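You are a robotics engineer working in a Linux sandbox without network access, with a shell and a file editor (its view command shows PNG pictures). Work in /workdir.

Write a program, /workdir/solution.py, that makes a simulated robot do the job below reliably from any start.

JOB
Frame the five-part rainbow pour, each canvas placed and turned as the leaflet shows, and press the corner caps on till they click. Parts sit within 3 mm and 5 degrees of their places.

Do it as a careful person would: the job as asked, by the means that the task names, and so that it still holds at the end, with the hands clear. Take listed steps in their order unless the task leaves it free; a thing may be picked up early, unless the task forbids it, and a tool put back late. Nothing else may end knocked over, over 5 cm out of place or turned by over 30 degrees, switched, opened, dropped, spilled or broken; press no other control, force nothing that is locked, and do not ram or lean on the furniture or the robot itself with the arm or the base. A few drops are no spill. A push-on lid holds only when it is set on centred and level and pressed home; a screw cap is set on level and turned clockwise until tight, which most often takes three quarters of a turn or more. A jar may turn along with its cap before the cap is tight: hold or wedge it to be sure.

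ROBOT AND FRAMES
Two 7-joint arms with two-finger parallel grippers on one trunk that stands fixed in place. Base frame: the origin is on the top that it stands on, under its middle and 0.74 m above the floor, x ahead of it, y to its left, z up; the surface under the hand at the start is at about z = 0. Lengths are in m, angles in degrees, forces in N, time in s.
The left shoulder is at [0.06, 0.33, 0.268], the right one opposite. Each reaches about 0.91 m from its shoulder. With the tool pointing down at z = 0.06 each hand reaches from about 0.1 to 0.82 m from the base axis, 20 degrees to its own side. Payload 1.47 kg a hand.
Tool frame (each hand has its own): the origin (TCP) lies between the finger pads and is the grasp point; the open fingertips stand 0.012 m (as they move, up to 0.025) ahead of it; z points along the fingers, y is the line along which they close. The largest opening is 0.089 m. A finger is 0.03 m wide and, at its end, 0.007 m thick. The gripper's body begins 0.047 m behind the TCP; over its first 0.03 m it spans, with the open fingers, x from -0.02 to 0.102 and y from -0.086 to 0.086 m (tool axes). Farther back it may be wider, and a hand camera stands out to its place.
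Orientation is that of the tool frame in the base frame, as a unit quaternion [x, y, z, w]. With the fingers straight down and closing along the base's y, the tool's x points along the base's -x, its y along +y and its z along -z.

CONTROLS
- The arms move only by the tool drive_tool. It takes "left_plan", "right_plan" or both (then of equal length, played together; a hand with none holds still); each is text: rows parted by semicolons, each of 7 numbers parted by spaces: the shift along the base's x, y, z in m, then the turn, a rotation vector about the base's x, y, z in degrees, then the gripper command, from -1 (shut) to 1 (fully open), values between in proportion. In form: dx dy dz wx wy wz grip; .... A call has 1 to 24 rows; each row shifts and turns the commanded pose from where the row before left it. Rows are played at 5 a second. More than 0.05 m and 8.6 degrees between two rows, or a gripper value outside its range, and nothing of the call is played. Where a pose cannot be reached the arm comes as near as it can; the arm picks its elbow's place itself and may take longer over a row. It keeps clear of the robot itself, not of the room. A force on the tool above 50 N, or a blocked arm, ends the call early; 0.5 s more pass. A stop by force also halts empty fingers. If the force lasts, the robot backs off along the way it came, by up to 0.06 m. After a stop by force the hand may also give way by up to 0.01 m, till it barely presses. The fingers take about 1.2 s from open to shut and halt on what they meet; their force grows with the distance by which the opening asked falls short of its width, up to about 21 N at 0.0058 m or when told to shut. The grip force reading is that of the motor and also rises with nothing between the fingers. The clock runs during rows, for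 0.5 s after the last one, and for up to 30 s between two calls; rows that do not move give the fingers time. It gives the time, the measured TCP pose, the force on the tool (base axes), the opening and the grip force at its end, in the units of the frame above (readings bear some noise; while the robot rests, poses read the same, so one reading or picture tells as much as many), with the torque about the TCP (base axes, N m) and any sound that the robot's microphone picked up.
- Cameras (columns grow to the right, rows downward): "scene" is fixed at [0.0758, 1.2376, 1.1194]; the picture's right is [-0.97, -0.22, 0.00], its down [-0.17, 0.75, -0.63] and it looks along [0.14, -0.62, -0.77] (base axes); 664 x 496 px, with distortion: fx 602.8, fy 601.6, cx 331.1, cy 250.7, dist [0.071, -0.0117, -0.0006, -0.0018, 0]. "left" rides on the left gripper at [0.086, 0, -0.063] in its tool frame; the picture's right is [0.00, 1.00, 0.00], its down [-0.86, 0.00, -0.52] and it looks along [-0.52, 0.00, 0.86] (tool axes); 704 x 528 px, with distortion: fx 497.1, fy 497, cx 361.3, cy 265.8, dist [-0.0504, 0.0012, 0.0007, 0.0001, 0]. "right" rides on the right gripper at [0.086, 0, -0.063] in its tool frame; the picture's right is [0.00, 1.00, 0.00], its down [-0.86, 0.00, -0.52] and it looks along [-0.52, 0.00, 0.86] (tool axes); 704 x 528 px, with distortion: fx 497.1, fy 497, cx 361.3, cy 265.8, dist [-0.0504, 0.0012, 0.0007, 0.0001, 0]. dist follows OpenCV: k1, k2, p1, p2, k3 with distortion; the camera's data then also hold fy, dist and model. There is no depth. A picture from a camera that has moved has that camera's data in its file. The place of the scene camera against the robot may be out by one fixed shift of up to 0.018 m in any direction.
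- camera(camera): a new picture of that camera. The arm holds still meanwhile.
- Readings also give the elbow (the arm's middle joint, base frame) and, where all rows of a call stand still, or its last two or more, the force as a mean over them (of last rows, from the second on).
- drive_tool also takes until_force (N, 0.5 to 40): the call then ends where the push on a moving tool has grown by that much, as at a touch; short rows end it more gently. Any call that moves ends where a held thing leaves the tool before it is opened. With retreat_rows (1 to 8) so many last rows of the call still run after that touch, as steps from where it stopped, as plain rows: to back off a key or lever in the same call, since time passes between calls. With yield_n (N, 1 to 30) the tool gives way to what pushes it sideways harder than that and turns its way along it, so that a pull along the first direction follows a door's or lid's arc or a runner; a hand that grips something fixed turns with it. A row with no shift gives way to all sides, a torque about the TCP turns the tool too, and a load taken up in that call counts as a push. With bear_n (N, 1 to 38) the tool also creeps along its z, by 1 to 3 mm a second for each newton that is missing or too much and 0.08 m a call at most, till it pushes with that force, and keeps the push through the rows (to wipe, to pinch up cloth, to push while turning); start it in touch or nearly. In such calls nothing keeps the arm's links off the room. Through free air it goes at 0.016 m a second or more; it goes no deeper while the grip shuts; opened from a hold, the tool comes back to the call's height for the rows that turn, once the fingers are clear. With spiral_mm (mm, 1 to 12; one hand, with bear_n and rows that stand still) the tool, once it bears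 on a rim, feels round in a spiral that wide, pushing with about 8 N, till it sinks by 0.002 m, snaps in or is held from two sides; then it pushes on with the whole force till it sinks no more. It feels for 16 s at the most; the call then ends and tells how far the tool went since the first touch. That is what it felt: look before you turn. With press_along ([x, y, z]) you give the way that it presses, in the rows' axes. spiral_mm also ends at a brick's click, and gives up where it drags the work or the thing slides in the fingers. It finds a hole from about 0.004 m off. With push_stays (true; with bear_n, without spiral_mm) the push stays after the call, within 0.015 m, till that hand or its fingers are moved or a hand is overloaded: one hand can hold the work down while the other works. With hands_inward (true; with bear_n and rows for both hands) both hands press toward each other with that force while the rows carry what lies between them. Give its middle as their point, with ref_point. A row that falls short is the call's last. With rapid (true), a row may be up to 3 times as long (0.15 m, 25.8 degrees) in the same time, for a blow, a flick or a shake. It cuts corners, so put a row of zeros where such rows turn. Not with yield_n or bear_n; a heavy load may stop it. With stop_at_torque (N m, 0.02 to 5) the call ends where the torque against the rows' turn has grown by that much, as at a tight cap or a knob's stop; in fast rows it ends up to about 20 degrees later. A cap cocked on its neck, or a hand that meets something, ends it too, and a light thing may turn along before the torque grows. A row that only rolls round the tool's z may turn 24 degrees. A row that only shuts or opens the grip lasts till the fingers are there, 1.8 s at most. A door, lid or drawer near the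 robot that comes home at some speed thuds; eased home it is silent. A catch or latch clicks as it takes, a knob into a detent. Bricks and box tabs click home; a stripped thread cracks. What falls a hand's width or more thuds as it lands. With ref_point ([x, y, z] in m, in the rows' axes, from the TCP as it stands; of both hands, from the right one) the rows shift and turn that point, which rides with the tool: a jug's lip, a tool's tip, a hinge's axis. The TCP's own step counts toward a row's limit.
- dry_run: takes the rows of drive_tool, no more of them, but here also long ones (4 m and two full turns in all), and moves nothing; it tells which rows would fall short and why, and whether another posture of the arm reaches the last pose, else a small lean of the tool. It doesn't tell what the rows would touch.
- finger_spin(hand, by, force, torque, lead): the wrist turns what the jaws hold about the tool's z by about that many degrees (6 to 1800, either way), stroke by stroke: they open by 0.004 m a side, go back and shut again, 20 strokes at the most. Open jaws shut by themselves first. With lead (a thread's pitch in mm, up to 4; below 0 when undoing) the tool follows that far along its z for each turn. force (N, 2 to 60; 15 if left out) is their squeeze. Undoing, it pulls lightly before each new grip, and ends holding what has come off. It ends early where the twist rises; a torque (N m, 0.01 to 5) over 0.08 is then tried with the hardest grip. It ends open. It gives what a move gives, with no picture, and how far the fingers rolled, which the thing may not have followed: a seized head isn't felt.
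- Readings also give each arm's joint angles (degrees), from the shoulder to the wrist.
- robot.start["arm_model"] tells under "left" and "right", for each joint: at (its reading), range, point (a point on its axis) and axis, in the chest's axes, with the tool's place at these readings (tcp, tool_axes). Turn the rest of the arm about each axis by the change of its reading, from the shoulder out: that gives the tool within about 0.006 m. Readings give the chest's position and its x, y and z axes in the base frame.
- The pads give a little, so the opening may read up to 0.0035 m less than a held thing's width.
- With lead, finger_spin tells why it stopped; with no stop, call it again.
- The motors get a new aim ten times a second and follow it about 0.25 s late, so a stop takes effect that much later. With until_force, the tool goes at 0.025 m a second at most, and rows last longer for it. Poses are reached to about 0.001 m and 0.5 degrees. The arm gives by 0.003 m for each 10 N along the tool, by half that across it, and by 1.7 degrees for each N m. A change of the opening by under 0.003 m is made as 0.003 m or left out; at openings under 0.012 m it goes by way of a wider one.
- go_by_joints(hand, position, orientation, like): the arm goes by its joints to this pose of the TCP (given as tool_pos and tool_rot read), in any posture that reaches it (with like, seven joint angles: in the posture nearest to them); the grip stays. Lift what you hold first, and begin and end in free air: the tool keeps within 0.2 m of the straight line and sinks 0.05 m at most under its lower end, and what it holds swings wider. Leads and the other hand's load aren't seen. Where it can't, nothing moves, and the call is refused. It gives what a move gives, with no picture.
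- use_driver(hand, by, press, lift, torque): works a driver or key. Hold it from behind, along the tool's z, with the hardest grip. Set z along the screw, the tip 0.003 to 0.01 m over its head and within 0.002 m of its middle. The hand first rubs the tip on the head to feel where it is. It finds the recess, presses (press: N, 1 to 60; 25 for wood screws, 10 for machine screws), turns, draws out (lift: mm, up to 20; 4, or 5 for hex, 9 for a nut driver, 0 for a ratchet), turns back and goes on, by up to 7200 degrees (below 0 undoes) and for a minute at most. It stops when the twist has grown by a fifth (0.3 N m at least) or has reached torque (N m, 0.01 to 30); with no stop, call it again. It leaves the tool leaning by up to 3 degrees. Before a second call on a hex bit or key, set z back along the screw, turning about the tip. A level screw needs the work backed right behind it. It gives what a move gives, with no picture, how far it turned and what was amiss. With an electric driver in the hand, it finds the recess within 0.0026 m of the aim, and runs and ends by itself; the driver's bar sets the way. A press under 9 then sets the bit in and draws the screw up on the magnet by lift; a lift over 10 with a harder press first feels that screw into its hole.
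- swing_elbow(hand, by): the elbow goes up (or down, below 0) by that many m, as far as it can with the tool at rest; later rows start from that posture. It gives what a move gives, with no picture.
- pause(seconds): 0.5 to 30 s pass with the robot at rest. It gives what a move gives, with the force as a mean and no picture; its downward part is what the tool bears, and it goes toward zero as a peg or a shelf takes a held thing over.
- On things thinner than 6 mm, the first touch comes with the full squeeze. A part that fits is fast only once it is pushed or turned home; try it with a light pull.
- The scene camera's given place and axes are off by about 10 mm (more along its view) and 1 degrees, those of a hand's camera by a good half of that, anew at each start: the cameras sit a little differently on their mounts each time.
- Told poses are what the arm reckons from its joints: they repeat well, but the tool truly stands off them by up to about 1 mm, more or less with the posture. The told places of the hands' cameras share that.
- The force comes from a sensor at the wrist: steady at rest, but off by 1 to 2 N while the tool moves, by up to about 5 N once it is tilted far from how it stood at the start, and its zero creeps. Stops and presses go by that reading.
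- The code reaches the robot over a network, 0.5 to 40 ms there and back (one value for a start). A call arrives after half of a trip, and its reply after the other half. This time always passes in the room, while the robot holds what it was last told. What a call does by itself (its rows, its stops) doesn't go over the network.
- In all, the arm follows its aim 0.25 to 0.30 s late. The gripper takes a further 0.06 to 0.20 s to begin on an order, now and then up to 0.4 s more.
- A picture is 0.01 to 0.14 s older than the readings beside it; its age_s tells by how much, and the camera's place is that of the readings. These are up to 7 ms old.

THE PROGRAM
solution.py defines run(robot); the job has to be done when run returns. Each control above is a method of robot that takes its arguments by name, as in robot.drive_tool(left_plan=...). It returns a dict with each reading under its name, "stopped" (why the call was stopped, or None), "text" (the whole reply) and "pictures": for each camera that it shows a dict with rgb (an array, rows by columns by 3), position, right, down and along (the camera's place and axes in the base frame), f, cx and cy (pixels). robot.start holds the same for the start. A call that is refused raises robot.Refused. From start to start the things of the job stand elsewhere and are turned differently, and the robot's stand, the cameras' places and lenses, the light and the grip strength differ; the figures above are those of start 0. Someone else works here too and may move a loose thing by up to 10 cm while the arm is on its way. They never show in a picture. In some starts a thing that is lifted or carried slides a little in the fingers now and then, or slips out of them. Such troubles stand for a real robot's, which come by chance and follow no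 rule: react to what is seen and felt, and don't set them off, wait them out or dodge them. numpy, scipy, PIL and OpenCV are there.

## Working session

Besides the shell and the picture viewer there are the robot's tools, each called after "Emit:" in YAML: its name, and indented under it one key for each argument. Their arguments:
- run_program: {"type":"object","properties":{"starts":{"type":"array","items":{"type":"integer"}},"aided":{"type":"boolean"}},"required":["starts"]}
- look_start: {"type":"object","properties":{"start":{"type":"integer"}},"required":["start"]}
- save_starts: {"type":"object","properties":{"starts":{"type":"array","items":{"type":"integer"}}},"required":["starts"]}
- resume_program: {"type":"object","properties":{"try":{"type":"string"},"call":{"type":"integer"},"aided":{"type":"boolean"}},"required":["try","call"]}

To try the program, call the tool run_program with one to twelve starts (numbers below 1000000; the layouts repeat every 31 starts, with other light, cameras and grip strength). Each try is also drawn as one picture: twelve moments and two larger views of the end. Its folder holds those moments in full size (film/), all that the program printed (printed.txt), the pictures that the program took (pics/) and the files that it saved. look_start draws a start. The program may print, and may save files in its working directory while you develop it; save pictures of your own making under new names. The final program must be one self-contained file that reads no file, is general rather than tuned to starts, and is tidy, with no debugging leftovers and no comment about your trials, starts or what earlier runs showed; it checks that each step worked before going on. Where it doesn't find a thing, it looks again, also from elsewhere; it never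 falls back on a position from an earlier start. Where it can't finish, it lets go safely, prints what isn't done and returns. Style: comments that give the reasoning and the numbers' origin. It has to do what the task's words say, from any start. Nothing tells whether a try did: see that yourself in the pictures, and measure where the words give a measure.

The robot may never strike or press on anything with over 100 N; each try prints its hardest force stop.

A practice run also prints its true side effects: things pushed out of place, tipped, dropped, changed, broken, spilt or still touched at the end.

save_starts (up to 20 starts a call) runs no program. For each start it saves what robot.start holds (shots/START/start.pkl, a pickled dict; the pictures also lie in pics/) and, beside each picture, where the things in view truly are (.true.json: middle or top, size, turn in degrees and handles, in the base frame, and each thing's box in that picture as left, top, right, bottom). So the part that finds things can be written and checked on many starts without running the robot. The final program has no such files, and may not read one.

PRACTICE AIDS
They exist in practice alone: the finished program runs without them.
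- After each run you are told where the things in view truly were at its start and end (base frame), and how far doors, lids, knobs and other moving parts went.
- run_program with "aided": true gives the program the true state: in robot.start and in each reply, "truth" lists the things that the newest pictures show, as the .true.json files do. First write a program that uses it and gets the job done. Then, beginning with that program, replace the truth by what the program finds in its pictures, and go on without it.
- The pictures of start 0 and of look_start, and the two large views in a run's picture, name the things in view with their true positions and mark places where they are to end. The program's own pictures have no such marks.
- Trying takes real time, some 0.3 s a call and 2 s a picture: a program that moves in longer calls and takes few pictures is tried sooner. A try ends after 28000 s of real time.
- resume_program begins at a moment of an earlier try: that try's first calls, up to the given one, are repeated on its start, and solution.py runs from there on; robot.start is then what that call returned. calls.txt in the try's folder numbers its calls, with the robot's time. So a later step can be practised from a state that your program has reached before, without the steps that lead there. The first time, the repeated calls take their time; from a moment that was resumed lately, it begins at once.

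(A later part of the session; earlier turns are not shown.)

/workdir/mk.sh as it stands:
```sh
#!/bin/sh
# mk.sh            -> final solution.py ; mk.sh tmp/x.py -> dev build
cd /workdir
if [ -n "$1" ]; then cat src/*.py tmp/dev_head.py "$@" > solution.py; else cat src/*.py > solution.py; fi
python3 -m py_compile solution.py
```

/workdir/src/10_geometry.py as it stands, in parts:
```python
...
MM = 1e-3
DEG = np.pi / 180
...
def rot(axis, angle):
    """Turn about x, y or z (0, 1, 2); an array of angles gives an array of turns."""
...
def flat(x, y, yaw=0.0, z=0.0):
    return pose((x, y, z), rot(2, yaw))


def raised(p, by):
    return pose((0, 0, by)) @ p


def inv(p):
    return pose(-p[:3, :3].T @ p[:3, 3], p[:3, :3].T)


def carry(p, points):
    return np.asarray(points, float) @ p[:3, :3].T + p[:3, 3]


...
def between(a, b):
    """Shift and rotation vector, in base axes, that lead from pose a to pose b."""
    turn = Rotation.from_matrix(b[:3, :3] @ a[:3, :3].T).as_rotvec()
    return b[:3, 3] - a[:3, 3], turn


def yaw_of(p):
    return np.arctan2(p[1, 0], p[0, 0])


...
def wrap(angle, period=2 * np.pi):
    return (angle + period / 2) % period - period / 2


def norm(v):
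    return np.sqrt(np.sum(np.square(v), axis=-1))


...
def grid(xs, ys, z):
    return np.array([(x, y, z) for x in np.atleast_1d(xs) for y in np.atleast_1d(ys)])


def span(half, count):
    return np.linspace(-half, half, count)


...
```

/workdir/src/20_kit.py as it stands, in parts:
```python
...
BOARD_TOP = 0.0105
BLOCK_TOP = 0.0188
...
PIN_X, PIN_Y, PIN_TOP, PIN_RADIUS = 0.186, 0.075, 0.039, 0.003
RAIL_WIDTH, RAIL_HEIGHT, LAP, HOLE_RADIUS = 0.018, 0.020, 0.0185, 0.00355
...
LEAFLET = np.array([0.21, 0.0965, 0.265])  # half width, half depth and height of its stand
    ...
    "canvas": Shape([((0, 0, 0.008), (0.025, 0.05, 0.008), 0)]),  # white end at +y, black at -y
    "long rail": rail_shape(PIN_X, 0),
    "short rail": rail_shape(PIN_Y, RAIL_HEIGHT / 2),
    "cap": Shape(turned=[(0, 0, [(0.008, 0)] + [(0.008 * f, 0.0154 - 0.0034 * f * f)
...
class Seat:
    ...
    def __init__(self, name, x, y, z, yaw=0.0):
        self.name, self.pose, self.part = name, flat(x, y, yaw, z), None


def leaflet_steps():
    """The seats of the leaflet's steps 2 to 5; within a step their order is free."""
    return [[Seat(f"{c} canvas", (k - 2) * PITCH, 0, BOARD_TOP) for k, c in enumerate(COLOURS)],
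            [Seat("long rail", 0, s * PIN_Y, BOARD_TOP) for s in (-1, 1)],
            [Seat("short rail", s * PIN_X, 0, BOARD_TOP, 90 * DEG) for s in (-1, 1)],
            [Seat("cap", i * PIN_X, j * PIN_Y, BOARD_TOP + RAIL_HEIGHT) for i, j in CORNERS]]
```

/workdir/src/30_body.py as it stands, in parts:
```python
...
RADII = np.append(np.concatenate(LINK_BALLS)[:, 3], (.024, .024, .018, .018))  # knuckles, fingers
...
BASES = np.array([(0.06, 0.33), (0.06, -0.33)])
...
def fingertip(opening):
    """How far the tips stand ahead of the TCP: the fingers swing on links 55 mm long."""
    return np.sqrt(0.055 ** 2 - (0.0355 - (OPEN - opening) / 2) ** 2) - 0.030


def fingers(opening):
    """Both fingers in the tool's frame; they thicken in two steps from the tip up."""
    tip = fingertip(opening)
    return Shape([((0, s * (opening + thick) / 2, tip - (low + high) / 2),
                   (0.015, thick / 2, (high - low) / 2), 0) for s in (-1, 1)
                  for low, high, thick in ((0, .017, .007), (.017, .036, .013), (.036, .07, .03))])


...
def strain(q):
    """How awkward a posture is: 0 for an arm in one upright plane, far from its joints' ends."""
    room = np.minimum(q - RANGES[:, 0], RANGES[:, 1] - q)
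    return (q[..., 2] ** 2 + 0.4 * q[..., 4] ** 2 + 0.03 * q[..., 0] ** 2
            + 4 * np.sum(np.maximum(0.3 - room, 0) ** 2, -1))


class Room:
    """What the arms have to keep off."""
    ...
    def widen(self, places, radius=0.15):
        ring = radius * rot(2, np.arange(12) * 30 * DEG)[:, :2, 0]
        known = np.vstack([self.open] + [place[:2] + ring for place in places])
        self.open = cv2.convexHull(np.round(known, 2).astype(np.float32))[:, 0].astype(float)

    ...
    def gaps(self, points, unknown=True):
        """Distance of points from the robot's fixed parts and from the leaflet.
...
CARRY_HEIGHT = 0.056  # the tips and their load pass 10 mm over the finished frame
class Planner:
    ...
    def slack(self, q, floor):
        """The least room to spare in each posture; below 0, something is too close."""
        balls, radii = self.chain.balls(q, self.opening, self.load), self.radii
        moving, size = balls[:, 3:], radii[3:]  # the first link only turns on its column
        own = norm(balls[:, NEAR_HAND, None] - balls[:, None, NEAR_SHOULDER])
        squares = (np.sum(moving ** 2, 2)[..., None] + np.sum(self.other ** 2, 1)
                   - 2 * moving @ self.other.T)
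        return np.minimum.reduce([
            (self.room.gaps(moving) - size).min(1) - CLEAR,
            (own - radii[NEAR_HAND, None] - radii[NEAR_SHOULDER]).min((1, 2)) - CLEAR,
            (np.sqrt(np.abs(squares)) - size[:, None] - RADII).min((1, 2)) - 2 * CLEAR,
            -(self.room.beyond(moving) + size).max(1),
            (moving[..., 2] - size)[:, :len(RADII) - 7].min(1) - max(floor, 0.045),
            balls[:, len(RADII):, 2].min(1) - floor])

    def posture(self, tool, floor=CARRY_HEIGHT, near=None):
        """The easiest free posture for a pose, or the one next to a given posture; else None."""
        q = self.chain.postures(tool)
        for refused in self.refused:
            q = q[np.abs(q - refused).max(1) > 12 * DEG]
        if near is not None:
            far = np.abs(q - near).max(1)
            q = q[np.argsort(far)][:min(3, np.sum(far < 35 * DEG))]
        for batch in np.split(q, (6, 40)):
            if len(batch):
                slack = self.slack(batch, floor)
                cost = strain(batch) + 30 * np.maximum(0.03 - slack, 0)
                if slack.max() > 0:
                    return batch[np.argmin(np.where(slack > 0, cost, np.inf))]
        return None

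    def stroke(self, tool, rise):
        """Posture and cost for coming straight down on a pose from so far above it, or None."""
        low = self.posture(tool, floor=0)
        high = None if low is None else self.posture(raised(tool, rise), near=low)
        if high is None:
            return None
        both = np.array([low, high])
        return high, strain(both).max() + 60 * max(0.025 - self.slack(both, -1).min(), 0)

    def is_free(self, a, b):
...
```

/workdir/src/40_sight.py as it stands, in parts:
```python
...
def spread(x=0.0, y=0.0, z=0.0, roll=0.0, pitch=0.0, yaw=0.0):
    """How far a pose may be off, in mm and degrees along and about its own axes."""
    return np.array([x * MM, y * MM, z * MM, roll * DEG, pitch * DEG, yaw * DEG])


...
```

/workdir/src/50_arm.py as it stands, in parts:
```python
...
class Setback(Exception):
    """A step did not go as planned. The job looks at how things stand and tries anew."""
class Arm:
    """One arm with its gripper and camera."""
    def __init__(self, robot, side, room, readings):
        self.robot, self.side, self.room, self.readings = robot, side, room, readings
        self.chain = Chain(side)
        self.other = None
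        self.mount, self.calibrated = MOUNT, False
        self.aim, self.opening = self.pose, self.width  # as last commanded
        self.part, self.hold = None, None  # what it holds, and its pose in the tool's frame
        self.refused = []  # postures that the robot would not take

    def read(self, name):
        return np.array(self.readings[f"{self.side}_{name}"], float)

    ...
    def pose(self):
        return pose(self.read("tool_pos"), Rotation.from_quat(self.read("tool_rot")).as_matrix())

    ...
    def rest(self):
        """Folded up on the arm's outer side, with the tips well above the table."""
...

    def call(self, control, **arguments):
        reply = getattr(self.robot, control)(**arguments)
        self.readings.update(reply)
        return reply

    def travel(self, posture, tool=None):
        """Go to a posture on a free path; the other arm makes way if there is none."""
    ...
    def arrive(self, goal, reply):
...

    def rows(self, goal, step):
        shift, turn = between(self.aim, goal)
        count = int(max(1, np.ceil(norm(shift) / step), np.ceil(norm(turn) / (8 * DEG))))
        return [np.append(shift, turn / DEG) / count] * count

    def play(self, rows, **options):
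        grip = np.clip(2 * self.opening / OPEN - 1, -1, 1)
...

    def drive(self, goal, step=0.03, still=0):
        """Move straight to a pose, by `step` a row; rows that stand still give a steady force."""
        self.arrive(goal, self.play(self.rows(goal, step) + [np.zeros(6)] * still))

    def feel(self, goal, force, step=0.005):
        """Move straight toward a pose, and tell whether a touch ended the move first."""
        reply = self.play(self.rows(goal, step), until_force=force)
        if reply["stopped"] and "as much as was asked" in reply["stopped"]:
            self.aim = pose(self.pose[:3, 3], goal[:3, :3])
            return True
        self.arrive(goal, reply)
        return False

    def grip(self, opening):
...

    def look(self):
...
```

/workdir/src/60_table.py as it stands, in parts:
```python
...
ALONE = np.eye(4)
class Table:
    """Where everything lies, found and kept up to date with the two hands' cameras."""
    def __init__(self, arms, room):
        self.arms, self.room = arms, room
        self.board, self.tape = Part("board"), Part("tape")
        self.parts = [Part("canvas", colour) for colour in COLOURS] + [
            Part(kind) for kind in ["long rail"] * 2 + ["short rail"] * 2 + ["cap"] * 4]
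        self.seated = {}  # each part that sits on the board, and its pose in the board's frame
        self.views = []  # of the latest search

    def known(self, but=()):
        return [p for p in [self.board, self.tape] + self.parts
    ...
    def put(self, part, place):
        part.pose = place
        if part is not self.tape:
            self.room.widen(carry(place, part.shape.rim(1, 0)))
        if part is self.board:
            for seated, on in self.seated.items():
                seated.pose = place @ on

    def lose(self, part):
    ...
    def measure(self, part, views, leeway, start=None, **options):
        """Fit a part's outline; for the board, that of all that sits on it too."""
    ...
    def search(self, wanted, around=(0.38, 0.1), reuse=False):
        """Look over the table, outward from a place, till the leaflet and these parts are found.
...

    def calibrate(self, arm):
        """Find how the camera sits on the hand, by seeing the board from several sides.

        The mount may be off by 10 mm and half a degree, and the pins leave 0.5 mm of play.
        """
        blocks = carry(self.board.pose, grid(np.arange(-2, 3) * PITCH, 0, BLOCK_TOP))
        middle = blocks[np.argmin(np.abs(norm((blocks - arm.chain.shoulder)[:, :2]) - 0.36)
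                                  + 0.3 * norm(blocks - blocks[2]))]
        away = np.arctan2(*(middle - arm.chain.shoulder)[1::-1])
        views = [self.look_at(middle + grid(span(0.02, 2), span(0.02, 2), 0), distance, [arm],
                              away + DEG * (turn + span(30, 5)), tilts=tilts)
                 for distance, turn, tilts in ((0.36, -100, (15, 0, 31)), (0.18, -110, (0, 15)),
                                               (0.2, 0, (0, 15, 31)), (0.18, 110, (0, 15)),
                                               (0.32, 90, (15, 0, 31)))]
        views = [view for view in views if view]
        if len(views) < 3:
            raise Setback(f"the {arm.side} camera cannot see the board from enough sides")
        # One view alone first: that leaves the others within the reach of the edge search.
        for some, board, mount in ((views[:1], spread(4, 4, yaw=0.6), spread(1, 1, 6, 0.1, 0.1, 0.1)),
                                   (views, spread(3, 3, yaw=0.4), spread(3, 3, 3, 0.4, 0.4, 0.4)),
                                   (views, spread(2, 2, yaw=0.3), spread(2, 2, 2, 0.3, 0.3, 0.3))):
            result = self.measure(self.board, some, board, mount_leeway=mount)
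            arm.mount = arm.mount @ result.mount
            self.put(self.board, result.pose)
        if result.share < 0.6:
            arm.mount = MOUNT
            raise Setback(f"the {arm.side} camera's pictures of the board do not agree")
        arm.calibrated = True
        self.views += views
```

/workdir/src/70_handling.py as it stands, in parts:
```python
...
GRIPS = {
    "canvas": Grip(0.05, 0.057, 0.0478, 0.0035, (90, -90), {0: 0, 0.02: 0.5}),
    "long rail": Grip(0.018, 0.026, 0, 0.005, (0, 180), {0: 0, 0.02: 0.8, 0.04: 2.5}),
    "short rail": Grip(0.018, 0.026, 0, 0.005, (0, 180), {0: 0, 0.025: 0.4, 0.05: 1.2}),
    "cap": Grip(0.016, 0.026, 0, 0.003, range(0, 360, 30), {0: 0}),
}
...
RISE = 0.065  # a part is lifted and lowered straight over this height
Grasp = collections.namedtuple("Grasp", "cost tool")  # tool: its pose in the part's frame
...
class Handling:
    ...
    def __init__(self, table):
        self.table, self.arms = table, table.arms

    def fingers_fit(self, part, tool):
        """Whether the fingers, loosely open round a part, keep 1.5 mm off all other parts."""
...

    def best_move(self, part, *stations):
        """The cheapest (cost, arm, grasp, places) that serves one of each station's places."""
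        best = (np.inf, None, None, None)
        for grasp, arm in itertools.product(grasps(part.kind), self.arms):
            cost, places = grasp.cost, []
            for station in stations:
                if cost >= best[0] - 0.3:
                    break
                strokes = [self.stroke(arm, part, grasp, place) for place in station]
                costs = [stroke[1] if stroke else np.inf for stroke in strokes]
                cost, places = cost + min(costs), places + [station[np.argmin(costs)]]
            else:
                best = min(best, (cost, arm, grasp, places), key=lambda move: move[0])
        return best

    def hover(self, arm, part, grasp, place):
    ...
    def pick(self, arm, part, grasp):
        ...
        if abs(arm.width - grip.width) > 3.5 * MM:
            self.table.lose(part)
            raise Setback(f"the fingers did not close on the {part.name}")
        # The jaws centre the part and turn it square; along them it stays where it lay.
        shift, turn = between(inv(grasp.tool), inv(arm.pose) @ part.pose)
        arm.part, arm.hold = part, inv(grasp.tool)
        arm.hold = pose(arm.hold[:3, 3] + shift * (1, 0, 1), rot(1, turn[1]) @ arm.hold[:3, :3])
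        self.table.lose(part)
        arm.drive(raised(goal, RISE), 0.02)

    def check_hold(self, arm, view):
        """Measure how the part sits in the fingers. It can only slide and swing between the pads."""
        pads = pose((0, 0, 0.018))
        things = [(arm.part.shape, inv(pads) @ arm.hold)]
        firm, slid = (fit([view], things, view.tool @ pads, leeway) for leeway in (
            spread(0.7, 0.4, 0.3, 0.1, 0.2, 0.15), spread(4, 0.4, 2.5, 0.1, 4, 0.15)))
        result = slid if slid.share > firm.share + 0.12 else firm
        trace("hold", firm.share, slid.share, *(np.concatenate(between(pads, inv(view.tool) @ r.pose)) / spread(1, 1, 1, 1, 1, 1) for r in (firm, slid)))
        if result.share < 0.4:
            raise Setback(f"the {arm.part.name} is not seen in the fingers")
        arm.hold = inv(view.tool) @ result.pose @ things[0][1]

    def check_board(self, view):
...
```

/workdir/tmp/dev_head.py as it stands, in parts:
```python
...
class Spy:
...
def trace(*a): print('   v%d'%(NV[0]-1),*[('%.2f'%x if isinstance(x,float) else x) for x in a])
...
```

Emit:
resume_program:
  try: "012_start2"
  call: 273
  aided: true

```text
start 2: the program ran to its end; ended at 332 s after 16 calls; force stops 0; side effects: none; picture: runs/013_start2/film.png
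truly, at the start (base frame, m): frame backboard middle [0.316, 0.088, 0.02], turned -93.0 degrees; red mini canvas middle [0.459, -0.406, 0.008], turned -90.0 degrees; yellow mini canvas middle [0.353, 0.397, 0.008], turned -36.0 degrees; green mini canvas middle [0.288, -0.259, 0.008], turned 41.0 degrees; blue mini canvas middle [0.425, 0.53, 0.008], turned -94.0 degrees; purple mini canvas middle [0.503, 0.387, 0.008], turned -58.0 degrees; long frame rail middle [0.435, 0.1, 0.01], turned -90.0 degrees; short frame rail middle [0.262, 0.561, 0.01], turned -159.0 degrees; long frame rail middle [0.526, 0.067, 0.01], turned -90.0 degrees; short frame rail middle [0.144, 0.035, 0.01], turned 49.0 degrees; corner cap middle [0.368, -0.184, 0.008], turned 107.0 degrees; corner cap middle [0.616, -0.218, 0.008], turned 159.0 degrees; corner cap middle [0.035, -0.116, 0.008], turned -90.0 degrees; corner cap middle [0.516, -0.208, 0.008], turned 79.0 degrees; frame leaflet middle [0.697, 0.119, 0.133], turned -89.0 degrees
truly, at the end (base frame, m): frame backboard middle [0.314, 0.088, 0.02], turned -93.0 degrees; red mini canvas middle [0.459, -0.406, 0.008], turned -90.0 degrees; yellow mini canvas middle [0.353, 0.397, 0.008], turned -36.0 degrees; green mini canvas middle [0.288, -0.259, 0.008], turned 41.0 degrees; blue mini canvas middle [0.425, 0.53, 0.008], turned -94.0 degrees; purple mini canvas middle [0.503, 0.387, 0.008], turned -58.0 degrees; long frame rail middle [0.389, 0.085, 0.021], turned -93.0 degrees; short frame rail middle [0.262, 0.561, 0.01], turned -159.0 degrees; long frame rail middle [0.526, 0.067, 0.01], turned -90.0 degrees; short frame rail middle [0.305, -0.098, 0.021], turned -3.0 degrees; corner cap middle [0.38, -0.102, 0.039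], turned -100.0 degrees; corner cap middle [0.616, -0.218, 0.008], turned 159.0 degrees; corner cap middle [0.035, -0.116, 0.008], turned -90.0 degrees; corner cap middle [0.516, -0.208, 0.008], turned 79.0 degrees; frame leaflet middle [0.697, 0.119, 0.133], turned -89.0 degrees
/workdir/runs/013_start2 True
8 [-0.1  -0.3   7.83] [-0.2  0.   0.3] 0.0 [] ['left_mean force', 'right_mean force', "right joints allow a turn about the tool's z of"]
4 [-0.3  -0.5   3.73] [-0.2  0.1  0.1] 0.0 [] ['left_mean force', 'right_mean force', "right joints allow a turn about the tool's z of"]
3 [-0.3  -0.4   2.73] [ 0.  -0.2  0.1] 0.0 [] ['left_mean force', 'right_mean force', "right joints allow a turn about the tool's z of"]
2 [-0.2  -0.3   1.93] [0.1 0.1 0.6] 0.0 [] ['left_mean force', 'right_mean force', "right joints allow a turn about the tool's z of"]
0 [ 0.   -0.2   1.83] [-1.4 -0.8  4.7] 0.0 [] ['left_mean force', 'right_mean force', "right joints allow a turn about the tool's z of"]
-2 [ 0.1  -0.1   1.73] [-3.4 -2.4  9.9] 0.0 [] ['left_mean force', 'right_mean force', "right joints allow a turn about the tool's z of"]
-4 [ 0.3  -0.1   1.63] [-5.1 -3.6 14.2] 0.0 [] ['left_mean force', 'right_mean force', "right joints allow a turn about the tool's z of"]
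-6 [0.6  0.   1.73] [-5.5 -5.2 18.7] 0.0 [] ['left_mean force', 'right_mean force', "right joints allow a turn about the tool's z of"]
-8 [1.3  0.   1.53] [-5.6 -4.8 21.6] 0.0 [] ['left_mean force', 'right_mean force', "right joints allow a turn about the tool's z of"]
-10 [1.4  0.1  0.43] [-6.  -7.2 24.3] 0.0 ['heard: snap'] ['left_mean force', 'right_mean force', "right joints allow a turn about the tool's z of", 'heard']
-12 [ 2.3  -0.1   0.33] [-5.5 -7.3 27.8] 0.0 [] ['left_mean force', 'right_mean force', "right joints allow a turn about the tool's z of"]
-14 [4.4  0.1  0.13] [-4.1 -8.4 30.6] 0.0 [] ['left_mean force', 'right_mean force', "right joints allow a turn about the tool's z of"]
```

```bash
cd /workdir
python3 - <<'EOF'
p='/workdir/src/30_body.py';s=open(p).read()
s=s.replace('''            (moving[..., 2] - size)[:, :len(RADII) - 7].min(1) - max(floor, 0.045),
''','''            (moving[..., 2] - size)[:, :len(RADII) - 7].min(1) - min(floor + 0.04, CARRY_HEIGHT),
''')
s=s.replace('''                slack = self.slack(batch, floor)
                cost = strain(batch) + 30 * np.maximum(0.03 - slack, 0)
                if slack.max() > 0:
                    return batch[np.argmin(np.where(slack > 0, cost, np.inf))]
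        return None
''','''                free = batch[self.slack(batch, floor) > 0]
                if len(free):
                    return free[np.argmin(self.cost(free))]
        return None

    def cost(self, q):
        return strain(q) + 60 * np.maximum(0.02 - self.slack(q, floor=-1), 0)
''')
s=s.replace('''        both = np.array([low, high])
        return high, strain(both).max() + 60 * max(0.025 - self.slack(both, -1).min(), 0)
''','''        return high, self.cost(np.array([low, high])).max()
''')
open(p,'w').write(s)

p='/workdir/src/50_arm.py';s=open(p).read()
s=s.replace('''        self.readings.update(reply)
''','''        self.readings.update(reply)
        self.clicks += any(word in str(reply.get("heard")) for word in ("snap", "click"))
''').replace('''        self.refused = []  #''','''        self.clicks = 0  # heard during this arm's moves
        self.refused = []  #''')
s=s.replace('''    def rows(self, goal, step):
        shift, turn = between(self.aim, goal)
        count = int(max(1, np.ceil(norm(shift) / step), np.ceil(norm(turn) / (8 * DEG))))
        return [np.append(shift, turn / DEG) / count] * count
''','''    def rows(self, goals, step):
        rows = []
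        for start, goal in zip([self.aim, *goals], goals):
            shift, turn = between(start, goal)
            count = int(max(1, np.ceil(norm(shift) / step), np.ceil(norm(turn) / (8 * DEG))))
            rows += [np.append(shift, turn / DEG) / count] * count
        return rows
''').replace('''    def drive(self, goal, step=0.03, still=0):
        """Move straight to a pose, by `step` a row; rows that stand still give a steady force."""
        self.arrive(goal, self.play(self.rows(goal, step) + [np.zeros(6)] * still))
''','''    def drive(self, *goals, step=0.02):
        """Move straight from pose to pose, by `step` a row at most."""
        self.arrive(goals[-1], self.play(self.rows(goals, step)))

    def weigh(self, *goals, step=0.004):
        """Move, stand still, and return the steady force and torque."""
        self.arrive(goals[-1], self.play(self.rows(goals, step) + [np.zeros(6)] * 2))
        return np.append(self.read("force"), self.read("wrist_torque"))
''').replace("self.rows(goal, step), until","self.rows([goal], step), until")
open(p,'w').write(s)

p='/workdir/src/60_table.py';s=open(p).read()
s=s.replace('''        self.views = []  # of the latest search
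''','''        self.views = []  # of the latest search
        self.top = np.vstack([BASES, (0, 0)])  # places that are known to be on the table
''').replace('''        if part is not self.tape:
            self.room.widen(carry(place, part.shape.rim(1, 0)))
''','''        corners = carry(place, part.shape.rim(1, 0))[:, :2]
        self.top = cv2.convexHull(np.vstack([self.top, corners]).astype(np.float32))[:, 0]
        if part is not self.tape:
            self.room.widen(corners)
''').replace('''    def calibrate(self''','''    def has_room(self, part, place):
        """Whether a part can be laid at a place, with 30 mm round it for the fingers."""
        rim = carry(place, part.shape.rim(0.015, 0.01))
        return (self.gaps(rim, [part]).min() > 0.03 and self.room.gaps(rim).min() > 0.04 and all(
            cv2.pointPolygonTest(self.top, (float(x), float(y)), True) > -0.02 for x, y, _ in rim))

    def calibrate(self''')
open(p,'w').write(s)

p='/workdir/src/70_handling.py';s=open(p).read()
s=s.replace("raised(goal, RISE), 0.02)","raised(goal, RISE))")
s=s.replace('''        self.table, self.arms = table, table.arms
''','''        self.table, self.arms = table, table.arms
        self.costs = {}  # of strokes, kept while nothing moves
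''')
s=s.replace('''                strokes = [self.stroke(arm, part, grasp, place) for place in station]
                costs = [stroke[1] if stroke else np.inf for stroke in strokes]
''','''                costs = [self.cost(arm, part, grasp, place) for place in station]
''').replace('''    def best_move(self''','''    def cost(self, arm, part, grasp, place):
        key = (arm.side, part.kind, *np.round(place @ grasp.tool, 3).ravel())
        if key not in self.costs:
            stroke = self.stroke(arm, part, grasp, place)
            self.costs[key] = stroke[1] if stroke else np.inf
        return self.costs[key]

    def best_move(self''')
s=s.replace('''    def check_hold(self''','''    def free_place(self, part, holders):
        """The nearest free place where each of these (arm, grasp) can hold the part with ease."""
        near = (part.last_seen if part.pose is None else part.pose)[:3, 3]
        spots = grid(np.arange(0.15, 0.7, 0.025), span(0.7, 57), 0)
        reach = [norm((spots - arm.chain.shoulder)[:, :2]) for arm, _ in holders]
        spots = spots[np.argsort(0.15 * norm(spots - near) + np.abs(np.array(reach) - 0.4).max(0))]
        places = (flat(x, y, yaw) for x, y, _ in spots for yaw in np.arange(8) * 45 * DEG)
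        best = np.inf, None
        for count, place in enumerate(p for p in places if self.table.has_room(part, p)):
            cost = sum(self.cost(arm, part, grasp, place) for arm, grasp in holders)
            best = min(best, (cost, place), key=lambda offer: offer[0])
            if best[0] < 0.02 * count or count > 1500:  # the longer it takes, the less choosy
                break
        if best[1] is None:
            raise Setback(f"there is no free place for the {part.name}")
        return best[1]

    def lay_down(self, arm, place):
        part = arm.part
        self.hover(arm, part, Grasp(0, inv(arm.hold)), place)
        self.check_hold(arm, arm.look())
        arm.drive(raised(place, 0.02) @ inv(arm.hold))
        arm.feel(place @ inv(arm.hold), 4)
        self.let_go(arm)

    def let_go(self, arm):
        part = arm.part
        self.table.put(part, arm.pose @ arm.hold)
        arm.grip(GRIPS[part.kind].loose)
        arm.part = None
        arm.drive(raised(arm.aim, RISE))

    def check_hold(self''')
open(p,'w').write(s)
EOF
cat > src/80_job.py <<'EOF'


# ---------------------------------------------------------------- fitting the parts

# How high over its seat a part first meets its block or pins, and the turns that leave it alike.
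ENTRY = {"canvas": BLOCK_TOP - BOARD_TOP, "long rail": PIN_TOP - BOARD_TOP,
         "short rail": PIN_TOP - BOARD_TOP - RAIL_HEIGHT / 2,
         "cap": PIN_TOP - BOARD_TOP - RAIL_HEIGHT}
ALIKE = {"canvas": (0,), "long rail": (0, 180), "short rail": (0, 180), "cap": range(0, 360, 30)}


class Assembly(Handling):
    """Sets parts into their seats on the board."""

    def places(self, part, seat):
        return [self.table.board.pose @ seat.pose @ flat(0, 0, turn * DEG)
                for turn in ALIKE[part.kind]]

    def sight(self, arm, on_board):
        """Measure the held part and the board in one picture, so that the camera's own errors
        drop out, and return the part's place."""
        view = arm.look()
        self.check_hold(arm, view)
        self.check_board(view)
        return self.table.board.pose @ on_board

    def set_in(self, arm, seat, place):
        part, on_board = arm.part, inv(self.table.board.pose) @ place
        self.hover(arm, part, Grasp(0, inv(arm.hold)), place)
        place = self.sight(arm, on_board)
        arm.drive(raised(place, ENTRY[part.kind] + 5 * MM) @ inv(arm.hold))
        # A canvas has 2 mm of play round its block, and is held too lightly to feel with.
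        place = self.sight(arm, on_board) if part.kind == "canvas" else self.thread(arm, on_board)
        # A cap drops freely to 2 mm over the rail; it would slide in the fingers if pushed on.
        arm.feel(raised(place, 2.5 * MM if part.kind == "cap" else 0.5 * MM) @ inv(arm.hold), 6)
        trace("down", (inv(place) @ arm.pose @ arm.hold)[:3, 3] / MM)
        self.let_go(arm)
        self.check_seat(part, seat, on_board, arm.look())

    def thread(self, arm, on_board):
        """Get the held part's holes onto the pins, and return the place at which they went on.

        A hole takes its pin from about 0.7 mm off, and the arm misses its aim by nearly as much.
        So the part is lowered 2 mm past the pins' tops. If it bears on them, it is rubbed to and
        fro under that light push, and else tried again a little farther along.
        """
        kind = arm.part.kind
        lever = arm.part.shape.holes[1][0] if arm.part.shape.holes else 0
        if lever:  # turning sweeps both holes across their pins; the arm turns by 0.5 degrees at least
            rub = [flat(0, 0, s * max(1.4 * MM / lever, 0.55 * DEG)) for s in (1, 1, -1, -1, 0)]
            tries = [(x, 0) for x in (0, 0.9, -0.9, 0, 1.8, -1.8, 2.7, -2.7)]
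        else:
            rub = [pose(MM * rot(2, turn * DEG)[0]) for turn in range(0, 361, 45)] + [ALONE]
            tries = [(0, 0), (0, 0), (1, 0), (-1, 0), (0, 1), (0, -1)]
        for x, y in tries:
            place = self.sight(arm, on_board) @ flat(x * MM, y * MM)
            above, on = (raised(place, ENTRY[kind] + depth) for depth in (3.5 * MM, -2.2 * MM))
            free = arm.weigh(above @ inv(arm.hold))
            for moves in ([ALONE], rub):
                load = arm.weigh(*(on @ move @ inv(arm.hold) for move in moves)) - free
                # Resting, the readings scatter by 0.2 N and 0.03 N m; a pin bears 2 N and more.
                trace("peck", x, y, (inv(on) @ arm.pose @ arm.hold)[:3, 3] / MM, load[:3] @ place[:3, :3], load[3:] @ place[:3, :3])
                if load[2] < 1.0 and abs(load[3:] @ place[:3, 1]) < 0.14:
                    load = arm.weigh(raised(on, -2 * MM) @ inv(arm.hold)) - free
                    trace("deeper", load[:3] @ place[:3, :3], load[3:] @ place[:3, :3])
                    if load[2] < 2.0 and abs(load[3:] @ place[:3, 1]) < 0.17:
                        return place
            arm.drive(above @ inv(arm.hold))
        raise Setback(f"the {kind} does not find its way onto the pins")

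    def check_seat(self, part, seat, on_board, view):
        """Count a part as seated if its outline lies level at the seat's height and place."""
        self.check_board(view)
        place = self.table.board.pose @ on_board
        turn = 0 if part.kind == "cap" else 0.07 / part.shape.half.max()
        result = self.table.measure(part, [view], spread(1.2, 1.2, 0.6, yaw=turn),
                                    raised(place, 1.5 * MM * (part.kind == "cap")))
        shift, turn = between(place, result.pose)
        trace("seat", result.share, shift / MM, turn[2] / DEG)
        if result.share < 0.55 or norm(shift[:2]) > 2.5 * MM or norm(turn) > 4 * DEG:
            self.table.lose(part)
            raise Setback(f"the {part.name} does not sit in its place")
        seat.part, part.pose = part, result.pose
        self.table.seated[part] = inv(self.table.board.pose) @ result.pose

    def press(self, seat):
        """Press a cap home with the shut fingertips, harder and harder till it clicks."""
        cap = seat.part
        _, arm, grasp, _ = self.best_move(cap, [cap.pose])
        if arm is None:
            raise Setback("no arm gets at a cap to press it")
        if norm((arm.pose - cap.pose)[:2, 3]) > 0.03:
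            arm = min(self.arms, key=lambda a: norm((a.pose - cap.pose)[:2, 3]) + 0.03 * (a is not arm)
                      if norm((a.pose - cap.pose)[:2, 3]) < 0.03 else 1 + (a is not arm))
        if norm((arm.pose - cap.pose)[:2, 3]) > 0.03:
            self.hover(arm, cap, grasp, cap.pose)
            self.check_board(arm.look())
        arm.grip(0)
        top = carry(self.table.board.pose @ seat.pose, 2 * cap.shape.centre)
        goal = pose(top, arm.aim[:3, :3]) @ pose((0, 0, -fingertip(0)))
        high, clicks = arm.aim, arm.clicks
        free = arm.weigh(raised(goal, 6 * MM), step=0.02)[:3]
        force = np.zeros(3)
        # Push fits take up to 35 N, and the robot stops by itself at 50 N. The arm gives by
        # 0.4 mm a newton along the tool; giving way sideways keeps the push straight.
        for _ in range(16):
            goal = pose((*(0.12 * MM * force[:2]), -min(2.5, 0.4 * (45 - norm(force))) * MM)) @ goal
            force = arm.weigh(goal)[:3] - free
            trace("press", (arm.pose[:3, 3] + arm.pose[:3, 2] * fingertip(0) - top) / MM, force)
            if arm.clicks > clicks or norm(force) > 42:
                break
        arm.drive(raised(arm.pose, 6 * MM), high)
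        if arm.clicks == clicks:
            raise Setback("a cap did not click")
        seat.pressed = True
        self.table.seated[cap] = seat.pose


# ---------------------------------------------------------------- the job

class Job:
    def __init__(self, robot):
        self.room, readings = Room(), dict(robot.start)
        self.arms = [Arm(robot, side, self.room, readings) for side in ("left", "right")]
        self.arms[0].other, self.arms[1].other = self.arms[::-1]
        self.room.widen([arm.pose[:3, 3] for arm in self.arms])
        self.table = Table(self.arms, self.room)
        self.hands = Assembly(self.table)
        self.steps = leaflet_steps()
        self.surveyed = False

    def open_seats(self):
        """The seats still to be done in the leaflet's earliest unfinished step."""
        steps = ([seat for seat in step if not seat.done] for step in self.steps)
        return next((seats for seats in steps if seats), [])

    def survey(self):
        table = self.table
        if self.room.leaflet is None:  # till it is found, the hands stay above its height
            for arm in self.arms:
                arm.drive(raised(arm.aim, max(LEAFLET[2] + 0.07 - arm.aim[2, 3], 0)), step=0.04)
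        self.find_board()
        for arm in self.arms:
            if not arm.calibrated:
                table.calibrate(arm)
        table.search(table.parts, reuse=True)
        self.surveyed = True

    def find_board(self):
        board = self.table.board
        if board.pose is None:
            if not self.table.search([board]):
                raise Setback("the board or the leaflet is not to be found")
            # The bare board is the same both ways round: its top is the side toward the leaflet's.
            if not self.table.seated and abs(wrap(yaw_of(inv(self.room.leaflet) @ board.pose))) > np.pi / 2:
                self.table.put(board, board.pose @ flat(0, 0, np.pi))

    def advance(self):
        """Do the next thing that the state of the table calls for."""
        table, hands = self.table, self.hands
        hands.costs.clear()
        for arm in self.arms:
            self.free_hand(arm)
        if not self.surveyed:
            self.survey()
        self.find_board()
        seats = self.open_seats()
        for seat in seats:
            if seat.part:
                return hands.press(seat)
        parts = [p for p in table.parts if p not in table.seated and p.name in [s.name for s in seats]]
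        for part in parts:
            if part.pose is None:
                around = (table.board.pose if part.last_seen is None else part.last_seen)[:2, 3]
                if not table.search([part], around):
                    raise Setback(f"a {part.name} is not to be found")
        pairs = [(part, seat) for part in parts for seat in seats if part.name == seat.name]
        moves = [hands.best_move(part, [part.pose], hands.places(part, seat)) for part, seat in pairs]
        (cost, arm, grasp, places), (part, seat) = min(zip(moves, pairs), key=lambda m: m[0][0])
        if cost > 3:
            take, give = hands.best_move(part, [part.pose]), hands.best_move(part, hands.places(part, seat))
            trace("relay?", cost, take[0], give[0])
            if not np.isfinite(take[0] + give[0]):
                raise Setback(f"no arm gets at the {part.name} or its place")
            if cost > take[0] + give[0] + 3:  # worth laying it down and taking it anew
                place = hands.free_place(part, [take[1:3], give[1:3]])
                trace("== relay", part.name, take[1].side, give[1].side, place[:2, 3])
                hands.pick(take[1], part, take[2])
                return hands.lay_down(take[1], place)
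        trace("==", part.name, arm.side, cost, grasp.cost)
        hands.pick(arm, part, grasp)
        hands.set_in(arm, seat, places[1])

    def free_hand(self, arm):
        """After a setback: lift the hand clear, and lay down what it still holds."""
        if arm.part and abs(arm.width - GRIPS[arm.part.kind].width) > 3.5 * MM:
            arm.part.last_seen, arm.part = arm.pose, None
        if not arm.part and arm.opening < arm.width - MM:
            arm.grip(arm.width + 0.01)
        if arm.pose[2, 3] < 0.085:
            arm.drive(raised(arm.aim, 0.1 - arm.aim[2, 3]))
        if arm.part:
            self.hands.lay_down(arm, self.hands.free_place(arm.part, [(arm, Grasp(0, inv(arm.hold)))]))

    def finish(self):
        for arm in self.arms:
            try:
                self.free_hand(arm)
                arm.travel(arm.rest())
            except Setback as setback:
                print("While clearing the hands:", setback)
        left = [seat.name for step in self.steps for seat in step if not seat.done]
        print("Not done: " + ", ".join(left) if left else "The frame is finished.")


def run(robot):
    job, setbacks = Job(robot), 0
    while job.open_seats() and setbacks < 4:
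        try:
            job.advance()
        except Setback as setback:
            print("Setback:", setback)
            setbacks += 1
    job.finish()
EOF
python3 - <<'EOF'
p='/workdir/src/20_kit.py';s=open(p).read()
s=s.replace('''name, flat(x, y, yaw, z), None
''','''name, flat(x, y, yaw, z), None
        self.pressed = False

    @property
    def done(self):
        return self.part is not None and (self.pressed or self.name != "cap")
''')
open(p,'w').write(s)
p='/workdir/src/80_job.py';s=open(p).read()
a=s.index("        _, arm, grasp, _ = self.best_move(cap");b=s.index("        arm.grip(0)\n")
s=s[:a]+'''        arm = min(self.arms, key=lambda a: norm((a.pose - cap.pose)[:3, 3]))
        if norm((arm.pose - raised(cap.pose, RISE))[:3, 3]) > 0.04:  # no hand is over it any more
            _, arm, grasp, _ = self.best_move(cap, [cap.pose])
            if arm is None:
                raise Setback("no arm gets at a cap to press it")
            self.hover(arm, cap, grasp, cap.pose)
            self.check_board(arm.look())
'''+s[b:]
open(p,'w').write(s)
EOF
cat > tmp/e_job.py <<'EOF'
_run=run
def run(robot):
    import io,sys,traceback
    out=sys.stdout;sys.stdout=open('log.txt','w',buffering=1);t=time.process_time()
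    try: _run(Spy(robot))
    except Exception: traceback.print_exc(file=sys.stdout)
    sys.stdout=out;L=[l for l in open('log.txt').read().split('\n') if not l.startswith('   v')];print('\n'.join(l[:150] for l in L[-8:]),'cpu %.0f'%(time.process_time()-t))
EOF
./mk.sh tmp/e_job.py
```

```text
(no output)
```

Emit:
run_program:
  starts: [2]
  aided: true

```text
start 2: the program ran to its end; ended at 90 s after 70 calls; force stops 0; side effects: fr purple is still touched; picture: runs/014_start2/film.png
truly, at the start (base frame, m): frame backboard middle [0.316, 0.088, 0.02], turned -93.0 degrees; red mini canvas middle [0.459, -0.406, 0.008], turned -90.0 degrees; yellow mini canvas middle [0.353, 0.397, 0.008], turned -36.0 degrees; green mini canvas middle [0.288, -0.259, 0.008], turned 41.0 degrees; blue mini canvas middle [0.425, 0.53, 0.008], turned -94.0 degrees; purple mini canvas middle [0.503, 0.387, 0.008], turned -58.0 degrees; long frame rail middle [0.435, 0.1, 0.01], turned -90.0 degrees; short frame rail middle [0.262, 0.561, 0.01], turned -159.0 degrees; long frame rail middle [0.526, 0.067, 0.01], turned -90.0 degrees; short frame rail middle [0.144, 0.035, 0.01], turned 49.0 degrees; corner cap middle [0.368, -0.184, 0.008], turned 107.0 degrees; corner cap middle [0.616, -0.218, 0.008], turned 159.0 degrees; corner cap middle [0.035, -0.116, 0.008], turned -90.0 degrees; corner cap middle [0.516, -0.208, 0.008], turned 79.0 degrees; frame leaflet middle [0.697, 0.119, 0.133], turned -89.0 degrees
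truly, at the end (base frame, m): frame backboard middle [0.316, 0.088, 0.02], turned -93.0 degrees; red mini canvas middle [0.459, -0.406, 0.008], turned -90.0 degrees; yellow mini canvas middle [0.353, 0.397, 0.008], turned -36.0 degrees; green mini canvas middle [0.288, -0.259, 0.008], turned 41.0 degrees; blue mini canvas middle [0.312, 0.02, 0.019], turned -93.0 degrees; purple mini canvas middle [0.481, 0.35, 0.068], turned -90.0 degrees; long frame rail middle [0.435, 0.1, 0.01], turned -90.0 degrees; short frame rail middle [0.262, 0.561, 0.01], turned -159.0 degrees; long frame rail middle [0.526, 0.067, 0.01], turned -90.0 degrees; short frame rail middle [0.144, 0.035, 0.01], turned 49.0 degrees; corner cap middle [0.368, -0.184, 0.008], turned 107.0 degrees; corner cap middle [0.616, -0.218, 0.008], turned 159.0 degrees; corner cap middle [0.035, -0.116, 0.008], turned -90.0 degrees; corner cap middle [0.516, -0.208, 0.008], turned 79.0 degrees; frame leaflet middle [0.697, 0.119, 0.133], turned -89.0 degrees
Setback: the purple canvas is not seen in the fingers
Setback: the purple canvas is not seen in the fingers
Setback: the purple canvas is not seen in the fingers
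Setback: the purple canvas is not seen in the fingers
While clearing the hands: the purple canvas is not seen in the fingers
Not done: red canvas, yellow canvas, green canvas, purple canvas, long rail, long rail, short rail, short rail, cap, cap, cap, cap
 cpu 6
```

```bash
cd /workdir && ls && cat mk.sh && wc -l src/*.py
```

```text
__pycache__
mk.sh
pics
runs
shots
solution.py
src
start0
tmp
#!/bin/sh
# mk.sh            -> final solution.py ; mk.sh tmp/x.py -> dev build
cd /workdir
if [ -n "$1" ]; then cat src/*.py tmp/dev_head.py "$@" > solution.py; else cat src/*.py > solution.py; fi
python3 -m py_compile solution.py
  192 src/10_geometry.py
   70 src/20_kit.py
  262 src/30_body.py
  299 src/40_sight.py
  171 src/50_arm.py
  207 src/60_table.py
  181 src/70_handling.py
  222 src/80_job.py
 1604 total
```

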